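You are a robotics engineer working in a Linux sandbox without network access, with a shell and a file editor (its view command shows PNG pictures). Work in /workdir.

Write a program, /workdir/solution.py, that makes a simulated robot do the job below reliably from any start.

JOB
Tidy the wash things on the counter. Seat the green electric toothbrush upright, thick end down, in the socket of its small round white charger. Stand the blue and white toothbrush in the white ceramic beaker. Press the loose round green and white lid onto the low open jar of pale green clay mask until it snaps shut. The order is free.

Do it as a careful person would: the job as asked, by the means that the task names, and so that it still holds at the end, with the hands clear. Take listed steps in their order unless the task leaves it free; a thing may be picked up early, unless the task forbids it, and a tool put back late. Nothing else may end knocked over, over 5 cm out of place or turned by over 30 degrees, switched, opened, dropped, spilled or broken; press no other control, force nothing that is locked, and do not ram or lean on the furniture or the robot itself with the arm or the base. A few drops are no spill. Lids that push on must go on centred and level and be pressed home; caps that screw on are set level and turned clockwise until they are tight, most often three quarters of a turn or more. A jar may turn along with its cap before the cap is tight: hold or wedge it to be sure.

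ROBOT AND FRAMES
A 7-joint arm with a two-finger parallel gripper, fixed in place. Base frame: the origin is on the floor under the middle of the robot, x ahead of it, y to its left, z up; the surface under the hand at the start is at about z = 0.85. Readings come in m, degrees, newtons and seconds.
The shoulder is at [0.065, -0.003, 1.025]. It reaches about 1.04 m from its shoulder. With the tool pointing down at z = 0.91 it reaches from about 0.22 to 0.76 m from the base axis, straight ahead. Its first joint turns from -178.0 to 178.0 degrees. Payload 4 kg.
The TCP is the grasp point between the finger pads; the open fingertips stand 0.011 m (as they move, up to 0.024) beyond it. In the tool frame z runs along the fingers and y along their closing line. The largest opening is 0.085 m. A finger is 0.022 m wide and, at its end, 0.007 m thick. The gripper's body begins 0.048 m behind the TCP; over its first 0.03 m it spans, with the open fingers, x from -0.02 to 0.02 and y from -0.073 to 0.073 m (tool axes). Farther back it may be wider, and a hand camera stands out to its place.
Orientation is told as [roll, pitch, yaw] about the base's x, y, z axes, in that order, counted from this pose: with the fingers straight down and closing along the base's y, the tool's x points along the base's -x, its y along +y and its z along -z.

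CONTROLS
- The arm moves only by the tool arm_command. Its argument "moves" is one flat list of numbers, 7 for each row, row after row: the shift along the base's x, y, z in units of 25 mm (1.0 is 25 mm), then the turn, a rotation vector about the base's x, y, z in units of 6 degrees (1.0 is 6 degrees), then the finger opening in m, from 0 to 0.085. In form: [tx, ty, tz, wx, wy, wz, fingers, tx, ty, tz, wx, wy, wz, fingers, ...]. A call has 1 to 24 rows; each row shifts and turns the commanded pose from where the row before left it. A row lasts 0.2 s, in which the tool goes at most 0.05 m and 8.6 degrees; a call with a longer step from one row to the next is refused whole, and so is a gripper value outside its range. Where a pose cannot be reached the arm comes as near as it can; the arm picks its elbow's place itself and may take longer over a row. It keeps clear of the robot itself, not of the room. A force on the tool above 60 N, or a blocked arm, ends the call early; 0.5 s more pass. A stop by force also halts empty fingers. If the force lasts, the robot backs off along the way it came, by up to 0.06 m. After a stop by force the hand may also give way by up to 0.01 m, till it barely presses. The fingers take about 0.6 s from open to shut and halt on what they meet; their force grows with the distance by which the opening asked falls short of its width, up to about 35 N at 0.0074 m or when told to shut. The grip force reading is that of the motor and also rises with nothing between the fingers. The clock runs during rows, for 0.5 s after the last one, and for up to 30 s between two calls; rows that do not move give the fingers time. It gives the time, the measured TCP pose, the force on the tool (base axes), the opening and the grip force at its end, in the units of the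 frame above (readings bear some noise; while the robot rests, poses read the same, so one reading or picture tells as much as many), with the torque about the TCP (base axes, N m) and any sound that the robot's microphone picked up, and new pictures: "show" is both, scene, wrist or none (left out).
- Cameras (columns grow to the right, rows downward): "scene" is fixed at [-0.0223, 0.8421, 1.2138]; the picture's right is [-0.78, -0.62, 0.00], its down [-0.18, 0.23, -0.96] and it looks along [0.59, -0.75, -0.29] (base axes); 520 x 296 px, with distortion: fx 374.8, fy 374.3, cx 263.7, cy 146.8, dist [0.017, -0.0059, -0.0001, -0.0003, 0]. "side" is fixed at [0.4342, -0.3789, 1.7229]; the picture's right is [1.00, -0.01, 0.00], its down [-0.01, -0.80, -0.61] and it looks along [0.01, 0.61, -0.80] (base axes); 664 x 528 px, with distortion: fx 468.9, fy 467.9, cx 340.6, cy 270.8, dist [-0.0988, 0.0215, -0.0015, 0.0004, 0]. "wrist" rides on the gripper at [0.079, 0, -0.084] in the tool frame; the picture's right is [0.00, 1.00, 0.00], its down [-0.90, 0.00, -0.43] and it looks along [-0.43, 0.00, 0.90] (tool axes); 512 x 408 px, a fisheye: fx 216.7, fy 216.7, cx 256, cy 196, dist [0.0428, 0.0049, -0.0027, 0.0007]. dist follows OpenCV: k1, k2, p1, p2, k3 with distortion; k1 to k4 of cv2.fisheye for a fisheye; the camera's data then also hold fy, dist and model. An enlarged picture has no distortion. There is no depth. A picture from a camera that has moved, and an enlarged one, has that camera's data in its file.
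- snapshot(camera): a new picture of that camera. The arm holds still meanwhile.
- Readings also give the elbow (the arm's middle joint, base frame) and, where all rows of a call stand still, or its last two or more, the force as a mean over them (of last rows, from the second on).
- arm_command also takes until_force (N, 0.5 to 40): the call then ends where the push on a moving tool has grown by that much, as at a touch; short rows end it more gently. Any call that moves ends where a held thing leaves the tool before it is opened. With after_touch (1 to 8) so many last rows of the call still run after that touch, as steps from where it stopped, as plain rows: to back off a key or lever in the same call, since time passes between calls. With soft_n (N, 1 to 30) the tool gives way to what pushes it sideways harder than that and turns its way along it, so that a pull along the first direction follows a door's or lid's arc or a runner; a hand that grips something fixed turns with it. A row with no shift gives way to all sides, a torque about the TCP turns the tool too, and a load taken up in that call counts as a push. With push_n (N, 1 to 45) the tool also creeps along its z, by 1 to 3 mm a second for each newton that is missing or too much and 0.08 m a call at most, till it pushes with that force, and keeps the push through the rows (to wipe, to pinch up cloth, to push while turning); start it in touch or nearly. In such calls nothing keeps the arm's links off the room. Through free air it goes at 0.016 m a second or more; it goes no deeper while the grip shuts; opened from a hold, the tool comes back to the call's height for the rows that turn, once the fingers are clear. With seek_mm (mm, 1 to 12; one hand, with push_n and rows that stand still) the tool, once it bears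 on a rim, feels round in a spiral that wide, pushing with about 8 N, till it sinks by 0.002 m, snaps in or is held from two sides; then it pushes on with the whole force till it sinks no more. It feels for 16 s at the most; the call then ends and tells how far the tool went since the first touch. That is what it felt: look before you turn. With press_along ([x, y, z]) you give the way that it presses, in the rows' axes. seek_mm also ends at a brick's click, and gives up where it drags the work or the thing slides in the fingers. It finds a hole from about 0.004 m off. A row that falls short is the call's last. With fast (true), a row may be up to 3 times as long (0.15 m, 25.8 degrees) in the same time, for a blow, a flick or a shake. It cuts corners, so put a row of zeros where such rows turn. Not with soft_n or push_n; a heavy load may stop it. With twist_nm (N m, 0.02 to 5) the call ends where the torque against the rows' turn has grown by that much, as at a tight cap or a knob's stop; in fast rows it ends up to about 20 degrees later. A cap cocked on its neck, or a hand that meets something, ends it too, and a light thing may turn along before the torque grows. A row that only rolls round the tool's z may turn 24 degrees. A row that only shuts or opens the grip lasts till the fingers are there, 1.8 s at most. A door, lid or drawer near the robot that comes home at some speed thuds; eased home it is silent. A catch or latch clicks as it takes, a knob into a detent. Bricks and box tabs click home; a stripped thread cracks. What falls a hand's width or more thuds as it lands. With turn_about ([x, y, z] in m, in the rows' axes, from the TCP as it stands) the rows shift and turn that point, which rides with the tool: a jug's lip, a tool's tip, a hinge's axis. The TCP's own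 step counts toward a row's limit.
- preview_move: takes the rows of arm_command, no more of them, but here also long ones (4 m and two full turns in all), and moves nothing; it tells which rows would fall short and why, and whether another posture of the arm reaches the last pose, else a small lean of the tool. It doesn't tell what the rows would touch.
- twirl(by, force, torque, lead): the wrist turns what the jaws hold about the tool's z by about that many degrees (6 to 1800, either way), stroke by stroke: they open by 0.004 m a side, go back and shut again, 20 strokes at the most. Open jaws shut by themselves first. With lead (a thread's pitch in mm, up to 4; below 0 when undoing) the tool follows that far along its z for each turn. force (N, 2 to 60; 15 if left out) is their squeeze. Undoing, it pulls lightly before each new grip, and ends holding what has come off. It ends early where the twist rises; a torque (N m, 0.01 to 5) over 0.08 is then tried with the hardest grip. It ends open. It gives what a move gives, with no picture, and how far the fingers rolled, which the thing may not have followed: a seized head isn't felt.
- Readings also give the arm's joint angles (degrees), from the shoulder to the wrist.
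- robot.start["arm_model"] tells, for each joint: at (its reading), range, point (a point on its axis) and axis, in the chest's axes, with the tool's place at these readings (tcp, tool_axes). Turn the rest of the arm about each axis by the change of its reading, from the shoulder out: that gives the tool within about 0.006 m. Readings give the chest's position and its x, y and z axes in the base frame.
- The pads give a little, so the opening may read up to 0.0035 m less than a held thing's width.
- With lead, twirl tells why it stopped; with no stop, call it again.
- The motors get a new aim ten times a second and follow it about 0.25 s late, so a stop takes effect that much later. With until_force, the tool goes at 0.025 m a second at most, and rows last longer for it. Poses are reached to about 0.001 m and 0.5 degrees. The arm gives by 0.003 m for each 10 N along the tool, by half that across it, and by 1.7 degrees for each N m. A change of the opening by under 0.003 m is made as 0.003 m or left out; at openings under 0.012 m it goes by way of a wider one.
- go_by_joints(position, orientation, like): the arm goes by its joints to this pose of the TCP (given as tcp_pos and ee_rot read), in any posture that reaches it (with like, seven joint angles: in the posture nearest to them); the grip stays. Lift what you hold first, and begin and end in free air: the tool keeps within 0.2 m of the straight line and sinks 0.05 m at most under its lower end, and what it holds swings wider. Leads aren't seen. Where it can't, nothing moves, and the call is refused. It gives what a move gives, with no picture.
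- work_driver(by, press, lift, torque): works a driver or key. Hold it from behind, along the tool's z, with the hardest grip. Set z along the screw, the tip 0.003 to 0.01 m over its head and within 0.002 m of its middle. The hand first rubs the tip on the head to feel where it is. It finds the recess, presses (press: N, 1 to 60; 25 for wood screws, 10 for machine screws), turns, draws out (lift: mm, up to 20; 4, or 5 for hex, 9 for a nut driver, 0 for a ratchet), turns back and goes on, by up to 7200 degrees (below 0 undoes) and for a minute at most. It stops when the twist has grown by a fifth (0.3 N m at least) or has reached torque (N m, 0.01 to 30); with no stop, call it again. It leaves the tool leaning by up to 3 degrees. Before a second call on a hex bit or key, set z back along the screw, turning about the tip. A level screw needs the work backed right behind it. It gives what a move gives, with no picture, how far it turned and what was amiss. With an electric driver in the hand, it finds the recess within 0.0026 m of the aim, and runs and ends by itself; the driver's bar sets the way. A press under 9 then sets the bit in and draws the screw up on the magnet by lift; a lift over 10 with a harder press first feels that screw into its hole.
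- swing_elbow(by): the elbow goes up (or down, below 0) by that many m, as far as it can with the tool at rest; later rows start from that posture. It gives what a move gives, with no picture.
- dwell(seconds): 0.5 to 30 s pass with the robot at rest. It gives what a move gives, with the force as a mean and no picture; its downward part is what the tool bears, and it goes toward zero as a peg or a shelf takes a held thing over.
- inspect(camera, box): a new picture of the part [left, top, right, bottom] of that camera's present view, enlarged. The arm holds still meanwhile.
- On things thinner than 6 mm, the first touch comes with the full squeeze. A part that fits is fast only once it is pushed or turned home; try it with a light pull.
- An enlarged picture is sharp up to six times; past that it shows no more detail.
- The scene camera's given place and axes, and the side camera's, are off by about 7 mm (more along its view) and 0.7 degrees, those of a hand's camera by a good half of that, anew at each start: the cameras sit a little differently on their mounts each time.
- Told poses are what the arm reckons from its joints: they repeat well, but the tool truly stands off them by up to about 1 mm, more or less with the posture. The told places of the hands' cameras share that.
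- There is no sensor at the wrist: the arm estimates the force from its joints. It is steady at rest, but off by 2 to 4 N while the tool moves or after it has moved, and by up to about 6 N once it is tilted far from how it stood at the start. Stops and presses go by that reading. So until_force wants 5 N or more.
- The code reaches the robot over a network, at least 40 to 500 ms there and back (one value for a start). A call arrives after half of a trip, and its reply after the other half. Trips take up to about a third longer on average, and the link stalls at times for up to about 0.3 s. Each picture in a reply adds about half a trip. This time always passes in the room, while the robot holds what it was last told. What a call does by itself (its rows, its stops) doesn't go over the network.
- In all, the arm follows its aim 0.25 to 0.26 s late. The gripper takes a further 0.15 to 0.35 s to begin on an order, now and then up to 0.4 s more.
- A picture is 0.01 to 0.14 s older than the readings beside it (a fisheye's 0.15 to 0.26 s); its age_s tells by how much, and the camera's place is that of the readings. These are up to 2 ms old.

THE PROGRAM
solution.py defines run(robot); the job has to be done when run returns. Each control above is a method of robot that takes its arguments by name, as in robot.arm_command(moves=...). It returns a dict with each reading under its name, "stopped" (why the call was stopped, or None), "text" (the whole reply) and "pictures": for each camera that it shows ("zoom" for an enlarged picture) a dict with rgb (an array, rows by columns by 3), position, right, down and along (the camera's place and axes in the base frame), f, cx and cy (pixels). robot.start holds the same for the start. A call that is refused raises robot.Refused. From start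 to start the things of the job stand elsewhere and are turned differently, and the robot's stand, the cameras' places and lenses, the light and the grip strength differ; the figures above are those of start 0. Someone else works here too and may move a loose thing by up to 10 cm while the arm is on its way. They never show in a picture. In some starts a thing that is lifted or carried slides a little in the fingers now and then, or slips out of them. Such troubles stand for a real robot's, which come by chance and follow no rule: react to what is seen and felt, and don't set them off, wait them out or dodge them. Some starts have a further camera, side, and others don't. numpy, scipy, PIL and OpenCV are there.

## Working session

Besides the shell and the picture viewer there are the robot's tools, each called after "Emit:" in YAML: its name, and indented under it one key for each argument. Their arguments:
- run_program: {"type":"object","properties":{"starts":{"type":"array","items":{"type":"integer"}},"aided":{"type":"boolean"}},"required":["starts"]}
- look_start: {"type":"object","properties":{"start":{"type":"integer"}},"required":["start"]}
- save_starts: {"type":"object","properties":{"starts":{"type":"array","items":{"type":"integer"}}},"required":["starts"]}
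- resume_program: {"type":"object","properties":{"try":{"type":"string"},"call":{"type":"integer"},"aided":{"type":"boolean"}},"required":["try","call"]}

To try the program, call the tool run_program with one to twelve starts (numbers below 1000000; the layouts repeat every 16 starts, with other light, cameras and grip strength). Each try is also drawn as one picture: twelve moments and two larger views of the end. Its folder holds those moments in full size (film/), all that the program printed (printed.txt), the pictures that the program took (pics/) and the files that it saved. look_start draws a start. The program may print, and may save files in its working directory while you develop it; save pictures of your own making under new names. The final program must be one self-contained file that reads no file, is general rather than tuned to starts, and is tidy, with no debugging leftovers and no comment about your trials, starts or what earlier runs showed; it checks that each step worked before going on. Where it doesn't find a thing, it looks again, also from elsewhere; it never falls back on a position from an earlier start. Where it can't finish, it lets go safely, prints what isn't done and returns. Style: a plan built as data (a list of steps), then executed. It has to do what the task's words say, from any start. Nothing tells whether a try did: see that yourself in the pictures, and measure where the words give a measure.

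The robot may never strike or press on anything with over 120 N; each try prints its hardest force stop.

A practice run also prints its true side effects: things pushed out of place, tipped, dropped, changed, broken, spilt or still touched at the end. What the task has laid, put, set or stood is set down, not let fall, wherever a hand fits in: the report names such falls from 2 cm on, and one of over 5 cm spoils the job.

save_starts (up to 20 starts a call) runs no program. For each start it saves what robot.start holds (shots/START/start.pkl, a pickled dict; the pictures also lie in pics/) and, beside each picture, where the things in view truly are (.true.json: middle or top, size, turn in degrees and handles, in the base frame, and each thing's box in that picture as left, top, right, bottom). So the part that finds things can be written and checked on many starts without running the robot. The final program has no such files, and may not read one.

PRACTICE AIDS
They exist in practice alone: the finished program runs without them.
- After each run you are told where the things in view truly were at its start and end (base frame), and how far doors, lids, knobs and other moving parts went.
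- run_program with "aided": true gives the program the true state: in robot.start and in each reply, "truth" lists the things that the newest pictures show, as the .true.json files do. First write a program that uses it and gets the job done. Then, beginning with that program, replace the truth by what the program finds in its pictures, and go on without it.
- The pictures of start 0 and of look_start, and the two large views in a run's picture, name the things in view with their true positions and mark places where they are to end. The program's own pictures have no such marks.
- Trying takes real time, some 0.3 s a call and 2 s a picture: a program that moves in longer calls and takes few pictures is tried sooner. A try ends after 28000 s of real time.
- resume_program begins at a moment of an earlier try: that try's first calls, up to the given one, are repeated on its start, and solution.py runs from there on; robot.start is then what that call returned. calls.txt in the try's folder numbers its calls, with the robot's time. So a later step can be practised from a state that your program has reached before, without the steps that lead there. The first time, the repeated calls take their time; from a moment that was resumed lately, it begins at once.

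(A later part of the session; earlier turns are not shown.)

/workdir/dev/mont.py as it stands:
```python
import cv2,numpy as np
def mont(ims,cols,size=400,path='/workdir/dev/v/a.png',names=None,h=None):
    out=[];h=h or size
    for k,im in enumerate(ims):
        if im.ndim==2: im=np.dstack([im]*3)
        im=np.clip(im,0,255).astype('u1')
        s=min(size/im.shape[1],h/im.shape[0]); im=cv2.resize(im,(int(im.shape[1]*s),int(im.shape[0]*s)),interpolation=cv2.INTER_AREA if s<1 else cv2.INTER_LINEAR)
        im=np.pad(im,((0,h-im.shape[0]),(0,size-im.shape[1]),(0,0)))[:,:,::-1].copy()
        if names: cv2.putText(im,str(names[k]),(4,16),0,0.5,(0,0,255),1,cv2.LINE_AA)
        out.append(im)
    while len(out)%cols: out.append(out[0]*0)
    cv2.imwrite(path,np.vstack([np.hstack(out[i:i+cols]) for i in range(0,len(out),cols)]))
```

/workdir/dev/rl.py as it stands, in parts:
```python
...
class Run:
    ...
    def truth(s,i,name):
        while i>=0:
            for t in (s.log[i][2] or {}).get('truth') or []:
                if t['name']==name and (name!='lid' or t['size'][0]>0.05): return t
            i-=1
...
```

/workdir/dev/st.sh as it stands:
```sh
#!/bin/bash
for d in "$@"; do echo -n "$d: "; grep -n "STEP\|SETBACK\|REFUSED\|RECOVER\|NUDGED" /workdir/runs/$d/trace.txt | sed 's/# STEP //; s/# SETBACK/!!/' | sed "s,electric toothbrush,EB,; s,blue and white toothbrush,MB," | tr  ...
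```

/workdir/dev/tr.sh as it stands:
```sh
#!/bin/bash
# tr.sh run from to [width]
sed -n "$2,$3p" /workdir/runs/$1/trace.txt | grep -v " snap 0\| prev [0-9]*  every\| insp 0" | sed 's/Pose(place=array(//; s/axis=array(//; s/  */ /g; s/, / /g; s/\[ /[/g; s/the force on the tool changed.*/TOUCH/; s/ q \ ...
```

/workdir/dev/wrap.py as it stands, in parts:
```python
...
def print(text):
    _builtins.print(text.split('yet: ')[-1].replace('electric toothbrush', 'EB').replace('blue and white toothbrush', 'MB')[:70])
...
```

Emit:
run_program:
  starts: [0,9,13,1,2,3]
  aided: true

```text
start 0: the program ran to its end; ended at 282 s after 158 calls; force stops 0; side effects: none; picture: runs/009_start0/film.png
truly, at the start (base frame, m): electric toothbrush middle [0.303, 0.274, 0.864], turned -138.0 degrees; charging cup top [0.669, 0.54, 0.863], turned 132.0 degrees; toothbrush middle [0.434, 0.176, 0.858], turned 42.0 degrees; brush mug top [0.651, 0.403, 0.857], turned 89.0 degrees; clay mask jar middle [0.596, -0.112, 0.875], turned -136.0 degrees; hair dryer middle [0.419, 0.547, 0.888], turned 132.0 degrees; tumbler middle [0.497, 0.387, 0.903], turned 132.0 degrees; hair dryer switch middle [0.462, 0.513, 0.904], slid to 0.0 (shut 0.0, open 0.016); tumbler middle [0.541, 0.292, 0.903], turned 132.0 degrees; coaster middle [0.497, 0.387, 0.852], turned 132.0 degrees; coaster middle [0.541, 0.292, 0.852], turned 132.0 degrees
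truly, at the end (base frame, m): electric toothbrush middle [0.668, 0.538, 0.978], turned 150.0 degrees; charging cup top [0.669, 0.54, 0.863], turned 132.0 degrees; toothbrush middle [0.651, 0.419, 0.941], turned 90.0 degrees; brush mug top [0.651, 0.403, 0.857], turned 89.0 degrees; clay mask jar middle [0.597, -0.112, 0.875], turned -136.0 degrees; lid middle [0.597, -0.112, 0.898], turned -77.0 degrees; lid middle [0.8, 0.001, 0.932], turned -38.0 degrees; small shower gel bottle middle [0.8, 0.001, 0.893], turned -38.0 degrees; lid middle [0.801, 0.135, 0.938], turned -53.0 degrees; lid middle [0.767, 0.173, 0.938], turned -44.0 degrees; small shampoo bottle middle [0.801, 0.135, 0.899], turned -53.0 degrees; small conditioner bottle middle [0.767, 0.173, 0.899], turned -44.0 degrees; guest tray middle [0.718, 0.182, 0.861], turned 132.0 degrees; nail brush middle [0.903, 0.079, 0.867], turned -153.0 degrees; tumbler middle [0.541, 0.292, 0.903], turned 132.0 degrees; top right drawer middle [0.843, -0.199, 0.667], slid to 0.0 (shut 0.0, open 0.42)
truly, parts that move: hair dryer switch slides from 0 (shut) to 16 (open) mm: 0 at the start, 0 to 0 on the way, 0 at the end; toothbrush key slides from 0 (shut) to 2 (open) mm: -0 at the start, -0 to -0 on the way, -0 at the end; top left drawer slides from 0 (shut) to 420 (open) mm: 0 at the start, 0 to 0 on the way, 0 at the end; left cupboard door turns from 0 (shut) to 100 (open) degrees: 0 at the start, 0 to 0 on the way, 0 at the end; top right drawer slides from 0 (shut) to 420 (open) mm: 0 at the start, 0 to 0 on the way, 0 at the end
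the MB has to be laid down and gripped anew.
All done.

start 9: the program ran to its end; ended at 425 s after 276 calls; force stops 0; side effects: none; picture: runs/009_start9/film.png
truly, at the start (base frame, m): electric toothbrush middle [0.016, 0.377, 0.864], turned -87.0 degrees; charging cup top [0.036, 0.829, 0.863], turned -177.0 degrees; toothbrush middle [0.227, 0.459, 0.858], turned -170.0 degrees; brush mug top [0.09, 0.722, 0.857], turned -116.0 degrees; clay mask jar middle [0.272, 0.367, 0.875], turned 118.0 degrees; lid middle [0.589, 0.428, 0.855], turned -177.0 degrees; lid middle [0.54, 0.595, 0.932], turned 13.0 degrees; tumbler middle [0.15, 0.574, 0.903], turned -177.0 degrees; toothbrush key middle [0.023, 0.377, 0.878], slid to -0.0 (shut 0.0, open 0.002); lid middle [0.385, 0.677, 0.938], turned 7.0 degrees; small shower gel bottle middle [0.54, 0.595, 0.893], turned 13.0 degrees; coaster middle [0.15, 0.574, 0.852], turned -177.0 degrees; guest tray middle [0.347, 0.645, 0.861], turned -177.0 degrees; lid middle [0.435, 0.68, 0.938], turned -2.0 degrees; small conditioner bottle middle [0.385, 0.677, 0.899], turned 7.0 degrees; small shampoo bottle middle [0.435, 0.68, 0.899], turned -2.0 degrees
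truly, at the end (base frame, m): electric toothbrush middle [0.037, 0.827, 0.978], turned 29.0 degrees; charging cup top [0.036, 0.829, 0.863], turned -177.0 degrees; toothbrush middle [0.078, 0.732, 0.941], turned 141.0 degrees; brush mug top [0.09, 0.722, 0.857], turned -116.0 degrees; clay mask jar middle [0.273, 0.367, 0.875], turned 118.0 degrees; lid middle [0.273, 0.367, 0.898], turned -40.0 degrees; tumbler middle [0.15, 0.574, 0.903], turned -177.0 degrees; coaster middle [0.15, 0.574, 0.852], turned -177.0 degrees; guest tray middle [0.347, 0.645, 0.861], turned -177.0 degrees; lid middle [0.385, 0.677, 0.938], turned 7.0 degrees; tumbler middle [0.049, 0.599, 0.903], turned -177.0 degrees; small conditioner bottle middle [0.385, 0.677, 0.899], turned 7.0 degrees; lid middle [0.435, 0.68, 0.938], turned -2.0 degrees; lid middle [0.54, 0.595, 0.932], turned 13.0 degrees; coaster middle [0.049, 0.599, 0.852], turned -177.0 degrees; small shampoo bottle middle [0.435, 0.68, 0.899], turned -2.0 degrees
truly, parts that move: toothbrush key slides from 0 (shut) to 2 (open) mm: -0 at the start, -0 to 1.5 on the way, -0 at the end; hair dryer switch slides from 0 (shut) to 16 (open) mm: 0 at the start, 0 to 0 on the way, 0 at the end
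Looking from short of a viewpoint: the arm did not get where it was se
it slipped out of the fingers.
it slipped out of the fingers.
the EB has to be laid down and gripped anew.
it slipped out of the fingers.
the EB has to be laid down and gripped anew.
All done.

start 13: the program ran to its end; ended at 179 s after 121 calls; force stops 0; side effects: none; picture: runs/009_start13/film.png
truly, at the start (base frame, m): electric toothbrush middle [0.422, -0.025, 0.864], turned -180.0 degrees; charging cup top [0.872, -0.068, 0.863], turned 90.0 degrees; toothbrush middle [0.439, -0.273, 0.858], turned -62.0 degrees; brush mug top [0.814, -0.409, 0.857], turned 23.0 degrees; clay mask jar middle [0.344, -0.475, 0.875], turned -8.0 degrees; toothbrush key middle [0.422, -0.031, 0.878], slid to -0.0 (shut 0.0, open 0.002); tumbler middle [0.642, -0.069, 0.903], turned 90.0 degrees; hair dryer middle [0.69, 0.103, 0.888], turned 90.0 degrees; tumbler middle [0.612, -0.169, 0.903], turned 90.0 degrees; coaster middle [0.642, -0.069, 0.852], turned 90.0 degrees; hair dryer switch middle [0.7, 0.049, 0.904], slid to 0.0 (shut 0.0, open 0.016); coaster middle [0.612, -0.169, 0.852], turned 90.0 degrees
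truly, at the end (base frame, m): electric toothbrush middle [0.871, -0.069, 0.978], turned 118.0 degrees; charging cup top [0.872, -0.068, 0.863], turned 90.0 degrees; toothbrush middle [0.822, -0.423, 0.941], turned -50.0 degrees; brush mug top [0.814, -0.409, 0.857], turned 23.0 degrees; clay mask jar middle [0.344, -0.475, 0.875], turned -8.0 degrees; lid middle [0.344, -0.475, 0.898], turned -43.0 degrees; lid middle [0.613, -0.559, 0.932], turned -80.0 degrees; small shower gel bottle middle [0.613, -0.559, 0.893], turned -80.0 degrees; lid middle [0.703, -0.458, 0.938], turned -95.0 degrees; lid middle [0.703, -0.408, 0.938], turned -86.0 degrees; small shampoo bottle middle [0.703, -0.458, 0.899], turned -95.0 degrees; guest tray middle [0.673, -0.369, 0.861], turned 90.0 degrees; small conditioner bottle middle [0.703, -0.408, 0.899], turned -86.0 degrees; tumbler middle [0.612, -0.169, 0.903], turned 90.0 degrees; nail brush middle [0.743, -0.568, 0.867], turned 165.0 degrees; coaster middle [0.612, -0.169, 0.852], turned 90.0 degrees
truly, parts that move: toothbrush key slides from 0 (shut) to 2 (open) mm: -0 at the start, -0 to -0 on the way, -0 at the end; hair dryer switch slides from 0 (shut) to 16 (open) mm: 0 at the start, 0 to 0 on the way, 0 at the end; top left drawer slides from 0 (shut) to 420 (open) mm: 0 at the start, 0 to 0 on the way, 0 at the end; left cupboard door turns from 0 (shut) to 100 (open) degrees: 0 at the start, 0 to 0 on the way, 0 at the end; top right drawer slides from 0 (shut) to 420 (open) mm: 0 at the start, 0 to 0 on the way, 0 at the end
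All done.

start 1: the program ran to its end; ended at 247 s after 188 calls; force stops 0; side effects: none; picture: runs/009_start1/film.png
truly, at the start (base frame, m): electric toothbrush middle [0.341, 0.255, 0.864], turned -137.0 degrees; charging cup top [0.701, 0.53, 0.863], turned 133.0 degrees; toothbrush middle [0.476, 0.08, 0.858], turned 29.0 degrees; brush mug top [0.701, 0.399, 0.857], turned -130.0 degrees; clay mask jar middle [0.527, -0.053, 0.875], turned 0.0 degrees; toothbrush key middle [0.346, 0.25, 0.878], slid to -0.0 (shut 0.0, open 0.002); tumbler middle [0.579, 0.279, 0.903], turned 133.0 degrees; coaster middle [0.579, 0.279, 0.852], turned 133.0 degrees; tumbler middle [0.532, 0.373, 0.903], turned 133.0 degrees; coaster middle [0.532, 0.373, 0.852], turned 133.0 degrees; lid middle [0.808, 0.165, 0.938], turned -43.0 degrees; guest tray middle [0.759, 0.174, 0.861], turned 133.0 degrees; small conditioner bottle middle [0.808, 0.165, 0.899], turned -43.0 degrees; lid middle [0.842, 0.128, 0.938], turned -52.0 degrees
truly, at the end (base frame, m): electric toothbrush middle [0.699, 0.528, 0.978], turned -85.0 degrees; charging cup top [0.701, 0.53, 0.863], turned 133.0 degrees; toothbrush middle [0.711, 0.411, 0.941], turned 50.0 degrees; brush mug top [0.701, 0.399, 0.857], turned -130.0 degrees; clay mask jar middle [0.528, -0.053, 0.875], turned 0.0 degrees; lid middle [0.528, -0.053, 0.898], turned -14.0 degrees; lid middle [0.845, -0.006, 0.932], turned -37.0 degrees; small shower gel bottle middle [0.845, -0.006, 0.893], turned -37.0 degrees; tumbler middle [0.579, 0.279, 0.903], turned 133.0 degrees; guest tray middle [0.759, 0.174, 0.861], turned 133.0 degrees; lid middle [0.808, 0.165, 0.938], turned -43.0 degrees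; lid middle [0.842, 0.128, 0.938], turned -52.0 degrees; coaster middle [0.579, 0.279, 0.852], turned 133.0 degrees; small conditioner bottle middle [0.808, 0.165, 0.899], turned -43.0 degrees; small shampoo bottle middle [0.842, 0.128, 0.899], turned -52.0 degrees; tumbler middle [0.532, 0.373, 0.903], turned 133.0 degrees
truly, parts that move: toothbrush key slides from 0 (shut) to 2 (open) mm: -0 at the start, -0 to -0 on the way, -0 at the end; hair dryer switch slides from 0 (shut) to 16 (open) mm: 0 at the start, 0 to 0 on the way, 0 at the end; top left drawer slides from 0 (shut) to 420 (open) mm: 0 at the start, 0 to 0 on the way, 0 at the end; left cupboard door turns from 0 (shut) to 100 (open) degrees: 0 at the start, 0 to 0 on the way, 0 at the end; top right drawer slides from 0 (shut) to 420 (open) mm: 0 at the start, 0 to 0 on the way, 0 at the end
it slipped out of the fingers.
it slipped out of the fingers.
All done.

start 2: the program ran to its end; ended at 284 s after 200 calls; force stops 0; side effects: none; picture: runs/009_start2/film.png
truly, at the start (base frame, m): electric toothbrush middle [0.351, 0.013, 0.864], turned -174.0 degrees; charging cup top [0.803, 0.016, 0.863], turned 96.0 degrees; toothbrush middle [0.428, -0.329, 0.858], turned 32.0 degrees; brush mug top [0.791, -0.323, 0.857], turned 22.0 degrees; clay mask jar middle [0.36, -0.471, 0.875], turned -3.0 degrees; tumbler middle [0.555, -0.111, 0.903], turned 96.0 degrees; coaster middle [0.555, -0.111, 0.852], turned 96.0 degrees; toothbrush key middle [0.352, 0.006, 0.878], slid to -0.0 (shut 0.0, open 0.002); lid middle [0.67, -0.34, 0.938], turned -80.0 degrees; tumbler middle [0.574, -0.008, 0.903], turned 96.0 degrees; lid middle [0.675, -0.39, 0.938], turned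 -89.0 degrees; guest tray middle [0.636, -0.303, 0.861], turned 96.0 degrees; small conditioner bottle middle [0.67, -0.34, 0.899], turned -80.0 degrees; coaster middle [0.574, -0.008, 0.852], turned 96.0 degrees; lid middle [0.596, -0.499, 0.932], turned -74.0 degrees; small shampoo bottle middle [0.675, -0.39, 0.899], turned -89.0 degrees
truly, at the end (base frame, m): electric toothbrush middle [0.801, 0.016, 0.978], turned 112.0 degrees; charging cup top [0.803, 0.016, 0.863], turned 96.0 degrees; toothbrush middle [0.812, -0.316, 0.949], turned 17.0 degrees; brush mug top [0.791, -0.323, 0.857], turned 22.0 degrees; clay mask jar middle [0.36, -0.471, 0.875], turned -3.0 degrees; hair dryer middle [0.604, 0.167, 0.888], turned 96.0 degrees; hair dryer switch middle [0.62, 0.115, 0.904], slid to 0.0 (shut 0.0, open 0.016); tumbler middle [0.574, -0.008, 0.903], turned 96.0 degrees; soap dish middle [0.507, 0.437, 0.862], turned 100.0 degrees; coaster middle [0.574, -0.008, 0.852], turned 96.0 degrees; tumbler middle [0.555, -0.111, 0.903], turned 96.0 degrees
truly, parts that move: toothbrush key slides from 0 (shut) to 2 (open) mm: -0 at the start, -0 to -0 on the way, -0 at the end; hair dryer switch slides from 0 (shut) to 16 (open) mm: 0 at the start, 0 to 0 on the way, 0 at the end; top left drawer slides from 0 (shut) to 420 (open) mm: 0 at the start, 0 to 0 on the way, 0 at the end; left cupboard door turns from 0 (shut) to 100 (open) degrees: 0 at the start, 0 to 0 on the way, 0 at the end; top right drawer slides from 0 (shut) to 420 (open) mm: 0 at the start, 0 to 0 on the way, 0 at the end
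the lid does not lie squarely on the jar.
Looking from short of a viewpoint: the arm finds no way there.
the jar is nowhere to be seen.
Not done: press the lid onto the jar

start 3: the program ran to its end; ended at 234 s after 145 calls; force stops 0; side effects: none; picture: runs/009_start3/film.png
truly, at the start (base frame, m): electric toothbrush middle [0.312, 0.307, 0.864], turned -128.0 degrees; charging cup top [0.624, 0.634, 0.863], turned 142.0 degrees; toothbrush middle [0.484, 0.175, 0.858], turned 45.0 degrees; brush mug top [0.59, 0.5, 0.857], turned -111.0 degrees; clay mask jar middle [0.643, 0.188, 0.875], turned -8.0 degrees; hair dryer middle [0.377, 0.597, 0.888], turned 142.0 degrees; tumbler middle [0.482, 0.453, 0.903], turned 142.0 degrees; hair dryer switch middle [0.425, 0.571, 0.904], slid to 0.0 (shut 0.0, open 0.016); coaster middle [0.482, 0.453, 0.852], turned 142.0 degrees
truly, at the end (base frame, m): electric toothbrush middle [0.625, 0.632, 0.978], turned -75.0 degrees; charging cup top [0.624, 0.634, 0.863], turned 142.0 degrees; toothbrush middle [0.59, 0.523, 0.95], turned 92.0 degrees; brush mug top [0.59, 0.5, 0.857], turned -111.0 degrees; clay mask jar middle [0.644, 0.188, 0.875], turned -8.0 degrees; lid middle [0.644, 0.188, 0.898], turned -139.0 degrees; lid middle [0.787, 0.291, 0.938], turned -34.0 degrees; lid middle [0.826, 0.26, 0.938], turned -43.0 degrees; guest tray middle [0.737, 0.292, 0.861], turned 142.0 degrees; small conditioner bottle middle [0.787, 0.291, 0.899], turned -34.0 degrees; lid middle [0.85, 0.127, 0.932], turned -28.0 degrees; small shampoo bottle middle [0.826, 0.26, 0.899], turned -43.0 degrees; tumbler middle [0.543, 0.368, 0.903], turned 142.0 degrees; small shower gel bottle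 middle [0.85, 0.127, 0.893], turned -28.0 degrees; coaster middle [0.543, 0.368, 0.852], turned 142.0 degrees; nail brush middle [0.938, 0.224, 0.867], turned -143.0 degrees
truly, parts that move: hair dryer switch slides from 0 (shut) to 16 (open) mm: 0 at the start, 0 to 0 on the way, 0 at the end; toothbrush key slides from 0 (shut) to 2 (open) mm: -0 at the start, -0 to -0 on the way, -0 at the end; top left drawer slides from 0 (shut) to 420 (open) mm: 0 at the start, 0 to 0 on the way, 0 at the end; left cupboard door turns from 0 (shut) to 100 (open) degrees: 0 at the start, 0 to 0 on the way, 0 at the end; top right drawer slides from 0 (shut) to 420 (open) mm: 0 at the start, 0 to 0 on the way, 0 at the end
the EB is not where it was.
All done.
```

```bash
cd /workdir/dev; ./st.sh 009_start{0,9,1,2,3}; grep -n "lid on jar\|lid on at\|rim jar" ../runs/009_start2/trace.txt | cut -c1-200; grep -n "heard" ../runs/009_start9/trace.txt | sed 's/ arm_.*heard/ heard/' | cut -c1-100
```

```text
009_start0: 1:locate;38:pick_up;65:carry_to_charger;76:seat_in_charger;100:draw_back;103:check_charger;108:locate;109:pick_up;134:!! the MB has to be laid down and gripped anew;150:locate;180:pick_up;210:carry_to_beaker;223:stand_in_beaker;235:draw_back;238:check_beaker;241:locate;242:pick_up;266:carry_to_jar;278:set_lid_on;296:check_lid;301:press_lid;312:check_lid;

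009_start9: 1:locate;38:pick_up;65:carry_to_charger;72:!! it slipped out of the fingers;77:locate;109:pick_up;137:carry_to_charger;146:!! it slipped out of the fingers;152:locate;184:pick_up;195:   NUDGED hair dryer [-0.135, 0.65, 0.888] 0.016;203:   NUDGED hair dryer [-0.137, 0.653, 0.888] 0.004;209:!! the EB has to be laid down and gripped anew;215:# RECOVER FAILED it slipped out of the fingers;220:locate;253:pick_up;270:   NUDGED hair dryer [-0.138, 0.656, 0.888] 0.003;272:   NUDGED hair dryer [-0.14, 0.66, 0.888] 0.004;278:!! the EB has to be laid down and gripped anew;294:locate;327:pick_up;356:carry_to_charger;370:seat_in_charger;393:draw_back;396:check_charger;401:locate;402:pick_up;434:carry_to_beaker;447:stand_in_beaker;458:draw_back;461:check_beaker;464:locate;465:pick_up;491:carry_to_jar;502:set_lid_on;522:check_lid;527:press_lid;537:check_lid;

009_start1: 1:locate;38:pick_up;64:carry_to_charger;70:!! it slipped out of the fingers;76:locate;106:pick_up;133:carry_to_charger;143:seat_in_charger;167:draw_back;170:check_charger;175:locate;176:pick_up;205:carry_to_beaker;217:stand_in_beaker;229:draw_back;232:check_beaker;235:locate;236:pick_up;260:carry_to_jar;266:!! it slipped out of the fingers;271:locate;298:pick_up;322:carry_to_jar;332:set_lid_on;351:check_lid;356:press_lid;364:check_lid;

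009_start2: 1:locate;38:pick_up;65:carry_to_charger;76:seat_in_charger;98:draw_back;102:check_charger;107:locate;108:pick_up;137:carry_to_beaker;149:stand_in_beaker;160:draw_back;163:check_beaker;166:locate;167:pick_up;192:carry_to_jar;205:set_lid_on;224:check_lid;229:!! the lid does not lie squarely on the jar;233:locate;364:!! the jar is nowhere to be seen;

009_start3: 1:locate;38:pick_up;53:!! the EB is not where it was;57:locate;87:pick_up;115:carry_to_charger;126:seat_in_charger;148:draw_back;152:check_charger;157:locate;158:pick_up;186:carry_to_beaker;197:stand_in_beaker;209:draw_back;212:check_beaker;215:locate;216:pick_up;242:carry_to_jar;252:set_lid_on;270:check_lid;275:press_lid;285:check_lid;

203:# rim jar 0.94
220:# lid on at Pose(place=array([ 0.3611, -0.4711,  0.9055]), axis=array([-0.0019,  0.0008,  1.    ]), fit=0.0)
228:# lid on jar Pose(place=array([ 0.3612, -0.4718,  0.9055]), axis=array([ 0.0518, -0.0518,  0.9973]), fit=np.float64(0.9996481015847536)) [ 0.3604 -0.4708  0.9033]
144:130 heard: thud thud stopped in row 5: the held thing left the tool; the commanded pose is now t
213:191 heard: click thud stopped in row 6: the held thing left the tool; the commanded pose is now 
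288:259 heard: click stopped in row 15: the force on the tool changed by as much as was asked; the c
533:472 heard: snap
```

```bash
cd /workdir/dev; ./tr.sh 009_start2 205 229 170; echo; ./tr.sh 009_start9 137 296 170 | grep -v "# fit\|# rated 1 \|# travel ()"
```

```text
# STEP set_lid_on
# fit [-0.4205 -0.5754 0.1241 0.0866 -0.0713 0. ] quality 1.0 of 180
# held lid [-0.0005 0.0003 0.0095]) [0.0026 0.0025 -1. ]) fit=0.0) middle [0.4234 -0.4974 0.9285] [-0.006 0.0014 1. ]
183 8 t: 162.1 [0.3592 -0.4715 0.9332] [0.1 0.2 -22.9] F [-0.3 -0.4 0.1] w 0.0708
 TRUE lid [0.36 -0.472 0.92] -55.0 0
# fit [0.2874 0.6604 -0.0362 -0.0418 -0.0107 -0.0001] quality 1.0 of 180
# held lid [-0.0005 0.001  0.0096]) [0.0021 0.0018 -1. ]) fit=0.0) middle [0.3601 -0.4708 0.9189] [0.0013 -0.0005 1. ]
188 4 t: 164.2 [0.359 -0.4712 0.9234] [0.1 0.3 -22.9] F [-0.3 -0.5 0.3] w 0.0708
 TRUE lid [0.36 -0.471 0.91] -55.0 0
189 16 {'until_force': 10} t: 167.3 [0.3602 -0.4718 0.9151] [0.1 0.0 -22.8] F [-1.2 0.1 0.1] w 0.0708 stopped in row 12: TOUCH
 TRUE lid [0.361 -0.472 0.902] -55.0 5
# lid on at [0.3611 -0.4711 0.9055]) [-0.0019 0.0008 1. ]) fit=0.0)
191 2 t: 168.8 [0.3602 -0.4718 0.9151] [0.1 0.0 -22.8] F [-1.0 0.0 -0.3] w 0.0848
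 TRUE lid [0.361 -0.472 0.902] -55.0 4
192 6 t: 170.7 [0.3596 -0.4711 0.9499] [0.1 0.0 -22.8] F [-0.8 1.7 -1.0] w 0.0852
# STEP check_lid
# fit [0.5681 -0.7532 2.2564 -2.5968 -2.5964 -0.0001] quality 1.0 of 192
# lid on jar [0.3612 -0.4718 0.9055]) [0.0518 -0.0518 0.9973]) fit=np.float64(0.9996481015847536)) [0.3604 -0.4708 0.9033]
# SETBACK the lid does not lie squarely on the jar

# STEP carry_to_charger
# rated 6 [(0.003 0.001 ()) (0.004 0.002 ()) (0.004 0.002 ())]
126 5 t: 120.5 [-0.0516 0.4555 0.9523] [-0.1 44.9 -178.0] F [-1.3 0.0 0.1] w 0.0248
 TRUE electric toothbrush [-0.025 0.456 0.939] 93.0 90
127 swin 0 {'by': 0.020154776878381853} t: 121.6 [-0.0515 0.4555 0.9523] [-0.1 44.9 -178.0] F [-1.3 0.1 0.1] w 0.0248 out of reach approached as far as the arm can: row 1
130 19 t: 123.8 [-0.0389 0.5468 1.0521] [-23.1 25.8 162.1] F [0.0 0.3 0.5] w 0.0 heard: thud thud stopped in row 5: the held thing left the tool; the commanded pose is no
 TRUE electric toothbrush [-0.118 0.501 0.864] -95.0 90
# SETBACK it slipped out of the fingers
132 1 t: 124.8 [-0.0388 0.5468 1.0521] [-23.2 25.9 162.1] F [-0.2 0.3 0.6] w 0.0
 TRUE electric toothbrush [-0.118 0.504 0.864] -95.0 90
133 2 t: 126.5 [-0.0388 0.5468 1.0521] [-23.2 25.9 162.1] F [-0.1 0.3 0.6] w 0.02
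 TRUE electric toothbrush [-0.116 0.524 0.864] 86.0 90
134 2 t: 128.5 [-0.0388 0.5469 1.0521] [-23.2 25.9 162.1] F [-0.2 0.3 0.5] w 0.0852
# STEP locate
139 17 t: 133.1 [-0.1519 0.5062 1.0697] [0.0 20.1 -92.0] F [-0.6 -0.3 0.5] w 0.0852
140 1 t: 134.0 [-0.1518 0.5063 1.0698] [0.0 20.1 -92.0] F [-0.7 -0.3 0.5] w 0.0852
143 swin 0 {'by': 0.040619152835723815} t: 135.9 [-0.1518 0.5063 1.0698] [0.0 20.1 -92.0] F [-0.9 -0.1 0.9] w 0.0852 out of reach approached as far as the arm can: row 1
146 8 t: 138.9 [0.0212 0.5701 1.0984] [0.1 28.6 -92.2] F [-0.8 -0.4 1.5] w 0.0852
147 1 t: 139.8 [0.021 0.5701 1.0982] [0.1 28.6 -92.2] F [-0.8 -0.3 1.4] w 0.0852
150 swin 0 {'by': 0.02} t: 142.2 [0.021 0.57 1.0982] [0.1 28.6 -92.2] F [-1.3 0.2 1.1] w 0.0852
153 8 t: 145.0 [0.1876 0.4945 1.0704] [0.1 20.3 -92.1] F [-1.3 1.7 0.3] w 0.0852
154 1 t: 145.9 [0.1873 0.4946 1.0703] [0.1 20.3 -92.1] F [-1.3 1.7 0.3] w 0.0852
159 9 t: 149.3 [0.0141 0.3702 1.0189] [-0.3 5.2 -92.0] F [-1.4 -0.1 1.1] w 0.0852
160 1 t: 150.4 [0.0141 0.3704 1.0187] [-0.4 5.1 -92.0] F [-1.2 -0.3 1.2] w 0.0852
# candidate [-0.0018 0.516  0.8656]) [-0.9981 0.0599 -0.0171]) fit=np.float64(0.7482414725572123)) spine 0.9623821 neck 0.9782609
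# candidate [-0.1508 0.5282 0.8617]) [0.9952 -0.0955 0.0215]) fit=np.float64(0.630852389449805)) spine 0.9359457 neck 0.0
# search electric toothbrush [-0.0018 0.516  0.8632]) [-0.9982 0.0599 0. ]) fit=0.0)
# STEP pick_up
# rated 116 [(0.183 0.121 (0.06 30 24 180)) (0.213 0.109 (0.06 0 24 0)) (0.226 0.102 (0.131 0 24 0))]
# travel (0.06 30 24 180) arch 0.0 [0 0 0 0 0 0 0 0 0 0 0 0 0 0 0 0 0 0]
171 17 t: 157.0 [-0.0551 0.5146 0.9874] [27.1 26.9 9.3] F [-2.4 -1.1 1.7] w 0.0852
# measured electric toothbrush [-0.0017 0.5178 0.8632]) [-0.9992 0.0389 0. ]) fit=np.float64(0.7496329421460033))
177 6 t: 159.9 [-0.0548 0.5149 0.9209] [27.8 27.3 11.5] F [-1.1 -1.3 1.6] w 0.0484
 NUDGED hair dryer [-0.135 0.65 0.888] 0.016
# measured electric toothbrush [-0.0014 0.5177 0.8633]) [-0.9979 0.0648 -0. ]) fit=np.float64(0.9525948408403474))
183 4 t: 162.7 [-0.0546 0.5158 0.9071] [26.9 27.2 9.4] F [-1.2 -3.0 0.6] w 0.0484
184 7 {'until_force': 10} t: 164.8 [-0.0552 0.5169 0.887] [26.9 27.2 9.4] F [-1.4 -1.4 0.9] w 0.0484
 NUDGED hair dryer [-0.137 0.653 0.888] 0.004
185 2 t: 166.4 [-0.0551 0.5169 0.8871] [27.0 27.2 9.4] F [-1.3 -1.1 1.1] w 0.028
 TRUE electric toothbrush [-0.117 0.527 0.865] 89.0 90
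# grasped [-0.0581 -0.0057 -0.0064]) [0.8662 0.  0.4997]) fit=0.0)
187 5 t: 168.2 [-0.0553 0.5164 0.9223] [26.9 27.1 9.4] F [-1.0 -1.4 -0.4] w 0.028
 TRUE electric toothbrush [-0.117 0.526 0.9] 90.0 90
# SETBACK the electric toothbrush has to be laid down and gripped anew
189 1 t: 169.1 [-0.0554 0.5163 0.922] [26.9 27.2 9.4] F [-1.0 -1.4 -0.3] w 0.028
 TRUE electric toothbrush [-0.117 0.526 0.899] 90.0 90
# rated 105 [(0.0 0.003 ()) (0.0 0.003 ()) (0.0 0.003 ())]
191 7 t: 171.2 [-0.0548 0.516 1.0138] [26.9 27.1 9.4] F [-1.1 1.1 -0.1] w 0.0 heard: click thud stopped in row 6: the held thing left the tool; the commanded pose is now 
 TRUE electric toothbrush [-0.118 0.53 0.866] 89.0 89
# RECOVER FAILED it slipped out of the fingers
193 1 t: 172.1 [-0.0546 0.5162 1.0139] [26.9 27.2 9.4] F [-1.2 0.4 0.6] w 0.0
194 2 t: 173.7 [-0.0547 0.5162 1.0138] [26.9 27.2 9.4] F [-1.1 0.3 0.7] w 0.02
195 4 t: 175.3 [-0.0549 0.516 1.0194] [26.9 27.2 9.4] F [-2.7 0.3 0.2] w 0.02
196 2 t: 177.4 [-0.0549 0.5159 1.0193] [26.9 27.2 9.4] F [-2.6 0.4 0.2] w 0.0848
# STEP locate
199 swin 0 {'by': 0.03722289330753403} t: 179.9 [-0.0551 0.5157 1.0192] [26.9 27.2 9.4] F [-0.9 -0.1 1.8] w 0.0848
202 15 t: 187.6 [-0.238 0.4477 1.0594] [0.0 17.0 -81.6] F [-0.7 0.2 -0.1] w 0.0848
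203 1 t: 188.5 [-0.2377 0.4477 1.0597] [0.0 17.0 -81.6] F [-0.7 0.1 -0.2] w 0.0848
206 swin 0 {'by': 0.0389423948972345} t: 189.9 [-0.2377 0.4477 1.0596] [0.0 17.0 -81.6] F [-0.9 0.1 -0.3] w 0.0848 out of reach approached as far as the arm can: row 1
209 8 t: 192.7 [-0.08 0.5421 1.0892] [0.3 25.8 -81.3] F [-1.9 -0.9 -0.1] w 0.0848
210 1 t: 193.6 [-0.0802 0.542 1.0892] [0.4 25.8 -81.3] F [-2.0 -1.0 0.0] w 0.0848
213 swin 0 {'by': 0.03853125603459473} t: 196.3 [-0.0802 0.5419 1.0895] [0.4 25.8 -81.3] F [-0.6 -0.1 -0.3] w 0.0848
216 8 t: 199.1 [0.0983 0.4972 1.0598] [-0.4 17.2 -81.8] F [-1.2 0.7 1.1] w 0.0848
217 1 t: 200.1 [0.0982 0.497 1.0596] [-0.4 17.2 -81.8] F [-1.3 0.5 1.4] w 0.0848
222 9 t: 204.2 [-0.0505 0.344 1.0193] [0.0 5.2 -81.5] F [-1.3 -0.8 1.3] w 0.0848
223 1 t: 205.2 [-0.0505 0.344 1.0193] [0.0 5.2 -81.5] F [-1.3 -0.8 1.2] w 0.0848
# candidate [-0.0029 0.5285 0.8649]) [-0.9999 0.0084 0.0144]) fit=np.float64(0.8953653583200089)) spine 0.9640887 neck 0.9836066
# candidate [-0.1545 0.5324 0.8622]) [0.9981 -0.0346 0.0515]) fit=np.float64(0.6428302636536223)) spine 0.96542597 neck 0.0
# search electric toothbrush [-0.0029 0.5285 0.8632]) [-1.  0.0084 0. ]) fit=0.0)
# STEP pick_up
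# rated 117 [(0.258 0.104 (0.131 15 24 0)) (0.246 0.12 (0.06 15 24 180)) (0.258 0.109 (0.06 0 24 0))]
# travel (0.06 15 24 180) arch 0.0 [0 0 0 0 0 0 0 0 0 0 0 0 0 0 0 0 0 0]
234 15 t: 211.4 [-0.0594 0.5236 0.9867] [24.8 13.7 5.5] F [-1.4 0.0 -0.6] w 0.0848
# measured electric toothbrush [-0.0034 0.5291 0.8633]) [-0.9999 0.0144 -0. ]) fit=np.float64(0.9477589141868344))
240 6 t: 214.4 [-0.0601 0.5244 0.9212] [24.8 13.8 5.4] F [0.1 -0.5 1.0] w 0.048
# measured electric toothbrush [-0.0039 0.53  0.8633]) [-0.9999 0.0171 -0.0001]) fit=np.float64(0.9302013274256709))
246 4 t: 217.2 [-0.0596 0.5252 0.9065] [24.8 13.7 5.4] F [-0.5 -1.4 1.1] w 0.0476
 NUDGED hair dryer [-0.138 0.656 0.888] 0.003
247 7 {'until_force': 10} t: 219.3 [-0.0608 0.525 0.8858] [24.8 13.7 5.5] F [-0.8 0.2 0.2] w 0.048
 NUDGED hair dryer [-0.14 0.66 0.888] 0.004
248 2 t: 221.4 [-0.0607 0.5251 0.886] [24.8 13.8 5.4] F [-0.7 0.4 0.1] w 0.028
 TRUE electric toothbrush [-0.118 0.534 0.866] 91.0 89
# grasped [-0.0608 -0.004  0.0075]) [0.9651 0.0014 0.2619]) fit=0.0)
250 5 t: 223.1 [-0.0605 0.5254 0.9212] [24.7 13.6 5.4] F [-2.5 0.0 -1.0] w 0.028
 TRUE electric toothbrush [-0.118 0.535 0.899] 89.0 91
# SETBACK the electric toothbrush has to be laid down and gripped anew
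252 1 t: 224.1 [-0.0603 0.5253 0.9212] [24.7 13.6 5.4] F [-2.5 0.0 -1.1] w 0.028
# rated 113 [(0.0 0.004 ()) (0.0 0.004 ()) (0.0 0.004 ())]
254 7 t: 226.7 [-0.0612 0.5254 1.0215] [24.7 13.6 5.4] F [-2.1 -0.4 0.3] w 0.028
 TRUE electric toothbrush [-0.119 0.535 0.999] 89.0 91
255 swin 0 {'by': 0.04189453309893909} t: 229.1 [-0.0613 0.5253 1.0212] [24.7 13.6 5.4] F [-1.5 -0.9 -0.6] w 0.028
258 7 t: 231.9 [-0.0579 0.432 0.9261] [0.1 15.1 2.3] F [-0.5 0.0 0.6] w 0.028
 TRUE electric toothbrush [-0.116 0.429 0.902] 92.0 91
259 15 {'until_force': 10} t: 235.8 [-0.0574 0.4317 0.8874] [0.2 15.3 2.3] F [-1.7 -0.1 2.3] w 0.028 heard: click stopped in row 15: TOUCH
 TRUE electric toothbrush [-0.115 0.429 0.865] 93.0 90
260 2 t: 237.4 [-0.0574 0.4317 0.8874] [0.2 15.3 2.3] F [-1.7 -0.1 0.9] w 0.048
 TRUE electric toothbrush [-0.116 0.437 0.864] 91.0 90
261 8 t: 239.8 [-0.0571 0.4321 1.0074] [0.2 15.3 2.3] F [-0.8 -0.4 0.4] w 0.048
262 2 t: 241.4 [-0.0571 0.4321 1.0073] [0.2 15.3 1.8] F [-0.3 -0.1 0.8] w 0.0852
# STEP locate
```

View /workdir/runs/009_start9/film.png

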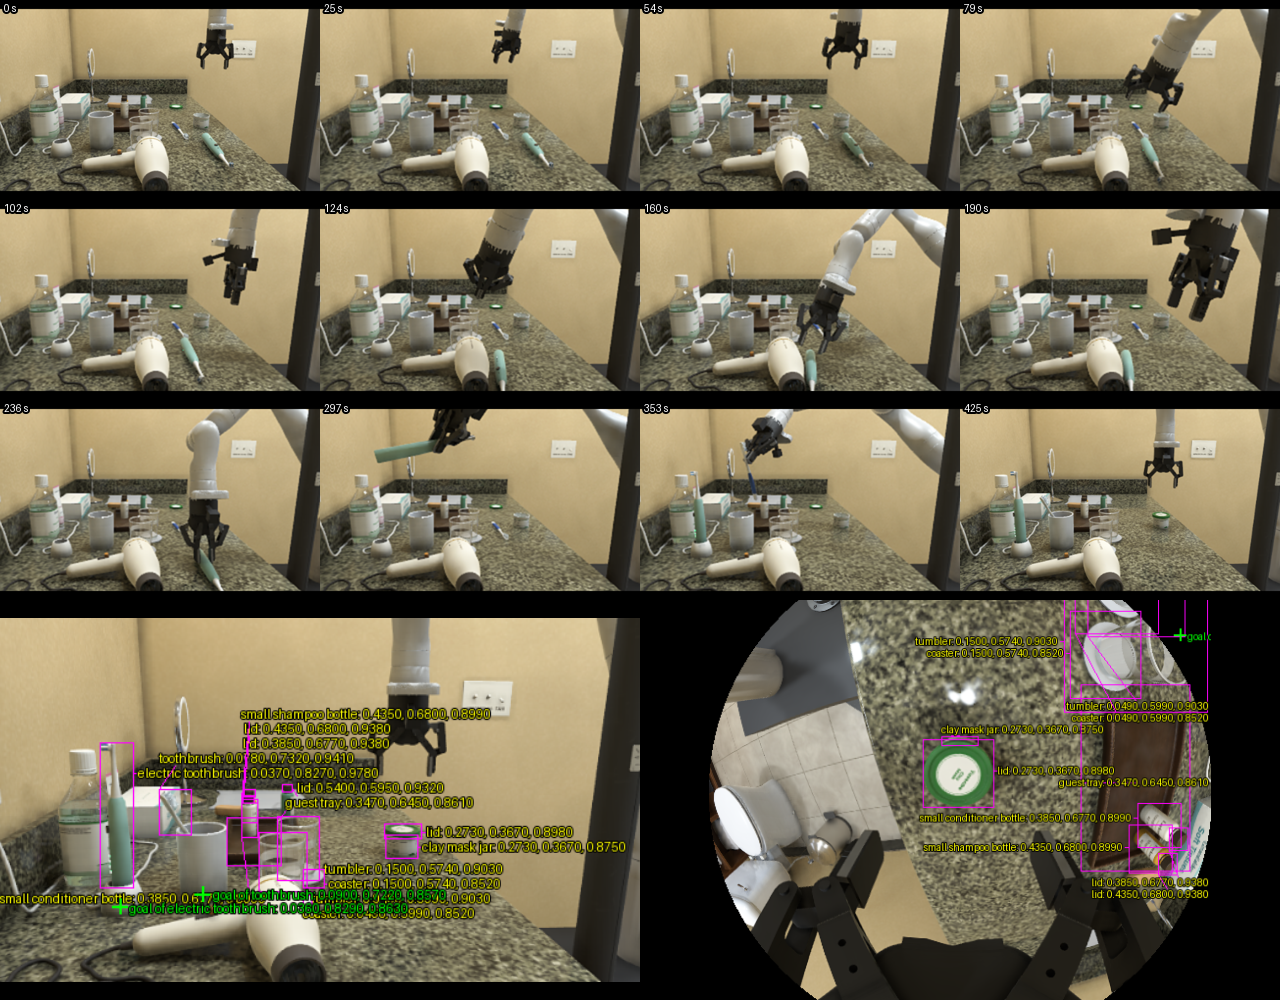

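```bash
cd /workdir/dev; cat > t9.py <<'E'
from rl import *
import sys
np.set_printoptions(precision=1,suppress=True,linewidth=200)
for d in sorted(sum([glob.glob('/workdir/runs/'+p) for p in sys.argv[1:]],[])):
    r=Run(d.split('/')[-1])
    for i,(k,a,rep) in enumerate(r.log):
        if k=='note' and a[0]=='lid on at':
            mv=[j for j in range(i) if r.log[j][0]=='arm_command'][-4:]
            P=[np.array(r.log[j][2]['tcp_pos']) for j in mv]
            C=[np.array(r.log[j][1]['moves']).reshape(-1,7)[:,:3].sum(0)*25 for j in mv]
            jar=[e[1][2][0] for e in r.log[:i] if e[0]=='note' and e[1][0]=='measured' and e[1][1]=='jar'][-1]
            t=r.truth(i,'lid')
            print(d[-11:],'cmd-got',[(np.round((P[n]-P[n-1])*1000-C[n],1))[:2] for n in (1,2,3)],'lid-jar',(a[1][0]-jar)*1000,'tilt',t and t['tilt'])
E
python t9.py '00[789]*'; grep -h "heard" ../runs/00[5-9]*/trace.txt | sed 's/.*heard: //; s/ stopped.*//' | sort | uniq -c
```

```text
/007_start0 cmd-got [array([ 0.9, -0.2]), array([-0.6,  0.3]), array([ 0.5, -0.6])] lid-jar [-0.2 -0.4  4.1] tilt 0
007_start13 cmd-got [array([-0.1, -0.5]), array([0.6, 0.6]), array([-0.2, -0.3])] lid-jar [0.4 0.4 7.7] tilt 1
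/008_start0 cmd-got [array([ 0.9, -0.2]), array([-0.4, -0.1]), array([0.9, 0.1])] lid-jar [0.5 0.1 3.9] tilt 0
008_start13 cmd-got [array([ 0. , -0.6]), array([0.1, 0.8]), array([ 0.2, -1. ])] lid-jar [ 0.2 -0.2 -1.9] tilt 0
/008_start5 cmd-got [array([0.1, 0.7]), array([-0., -0.]), array([0.5, 0.5])] lid-jar [0.5 0.4 4.4] tilt 0
/009_start0 cmd-got [array([-0.4,  0.1]), array([-0.3,  0.4]), array([ 0.6, -0.1])] lid-jar [0.3 0.3 3.7] tilt 0
/009_start1 cmd-got [array([ 0.1, -0.4]), array([0.5, 0.1]), array([-0.4, -0.3])] lid-jar [ 0.1 -0.2  4.1] tilt 0
009_start13 cmd-got [array([-0. , -0.4]), array([0.4, 0.2]), array([-0.3, -0.3])] lid-jar [ 0.  -0.2  3.8] tilt 0
/009_start2 cmd-got [array([-0.6, -0.6]), array([-0.5,  0.3]), array([ 1.2, -0.6])] lid-jar [ 0.7 -0.3  6.3] tilt 5
/009_start3 cmd-got [array([-0.4, -0.4]), array([0.5, 0.4]), array([0.1, 0.2])] lid-jar [0.6 0.6 4.7] tilt 0
/009_start9 cmd-got [array([-0.2, -0.5]), array([-0.6,  0.4]), array([0.7, 0.6])] lid-jar [0.1 1.  4.5] tilt 0
      5 click
      2 click thud
     11 snap
      1 thud
      1 thud thud
```

```bash
cd /workdir/dev; grep " swin\| go_b" ../runs/009_start9/trace.txt | sed 's/ t:.* q / /' | cut -c1-130 | head -14; sed -n 2,30p ../runs/009_start9/trace.txt | grep -v snap | cut -c1-260 | sed 's/F \[[^]]*\]//' | awk 'length>130' | head; sed -n 233,364p ../runs/009_start2/trace.txt | grep "fall short\|# rated 0\|REFUSED" | cut -c1-200
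```

```text
2 go_b 0  [72.0 4.3 -2.3 90.2 -14.6 87.0 96.0]
59 swin 0 {'by': 0.033205044631814395} [106.2 41.8 -34.7 100.3 50.3 88.9 -159.9] out of reach approached as far as the arm can: ro
69 swin 0 {'by': 0.02} [93.1 31.5 -41.5 89.3 53.9 84.5 -158.7]
76 swin 0 {'by': 0.05577722295123677} [84.3 24.2 -47.2 85.9 27.4 70.3 -51.7]
127 swin 0 {'by': 0.020154776878381853} [109.5 47.3 -32.0 77.2 51.6 100.2 -147.1] out of reach approached as far as the arm can: r
143 swin 0 {'by': 0.040619152835723815} [86.1 28.7 -52.9 79.3 38.9 70.6 -54.0] out of reach approached as far as the arm can: row 
150 swin 0 {'by': 0.02} [76.5 18.1 -27.1 84.2 18.0 52.5 -20.2]
199 swin 0 {'by': 0.03722289330753403} [66.6 20.0 -24.8 102.2 -33.4 40.6 116.6]
206 swin 0 {'by': 0.0389423948972345} [92.1 33.5 -63.8 79.3 44.2 75.8 -58.3] out of reach approached as far as the arm can: row 1
213 swin 0 {'by': 0.03853125603459473} [84.5 19.0 -31.0 84.1 19.2 55.2 -20.9]
255 swin 0 {'by': 0.04189453309893909} [73.6 19.4 -29.9 97.7 -1.4 39.2 83.4]
271 swin 0 {'by': 0.042620444769773336} [91.1 32.7 -67.3 87.9 35.1 76.9 -61.2] out of reach approached as far as the arm can: row 
278 swin 0 {'by': 0.04047006982906609} [68.8 20.5 -55.4 91.9 24.3 64.2 -28.7]
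285 swin 0 {'by': 0.02} [81.2 11.8 -2.2 98.3 -1.3 64.5 17.4]
8 arm_ 8  t: 12.7 [-0.0171 0.478 1.1285] [0.4 29.0 -77.7]  w 0.0852 g 0.0 q [143.7 2.8 48.9 96.4 -6.4 52.9 9.3] out of reach approached as far as the arm can: row 4 (row 4: the arm would meet the robot's body; short by 0.033 m and 2.0 degrees
# rated 0 []
```

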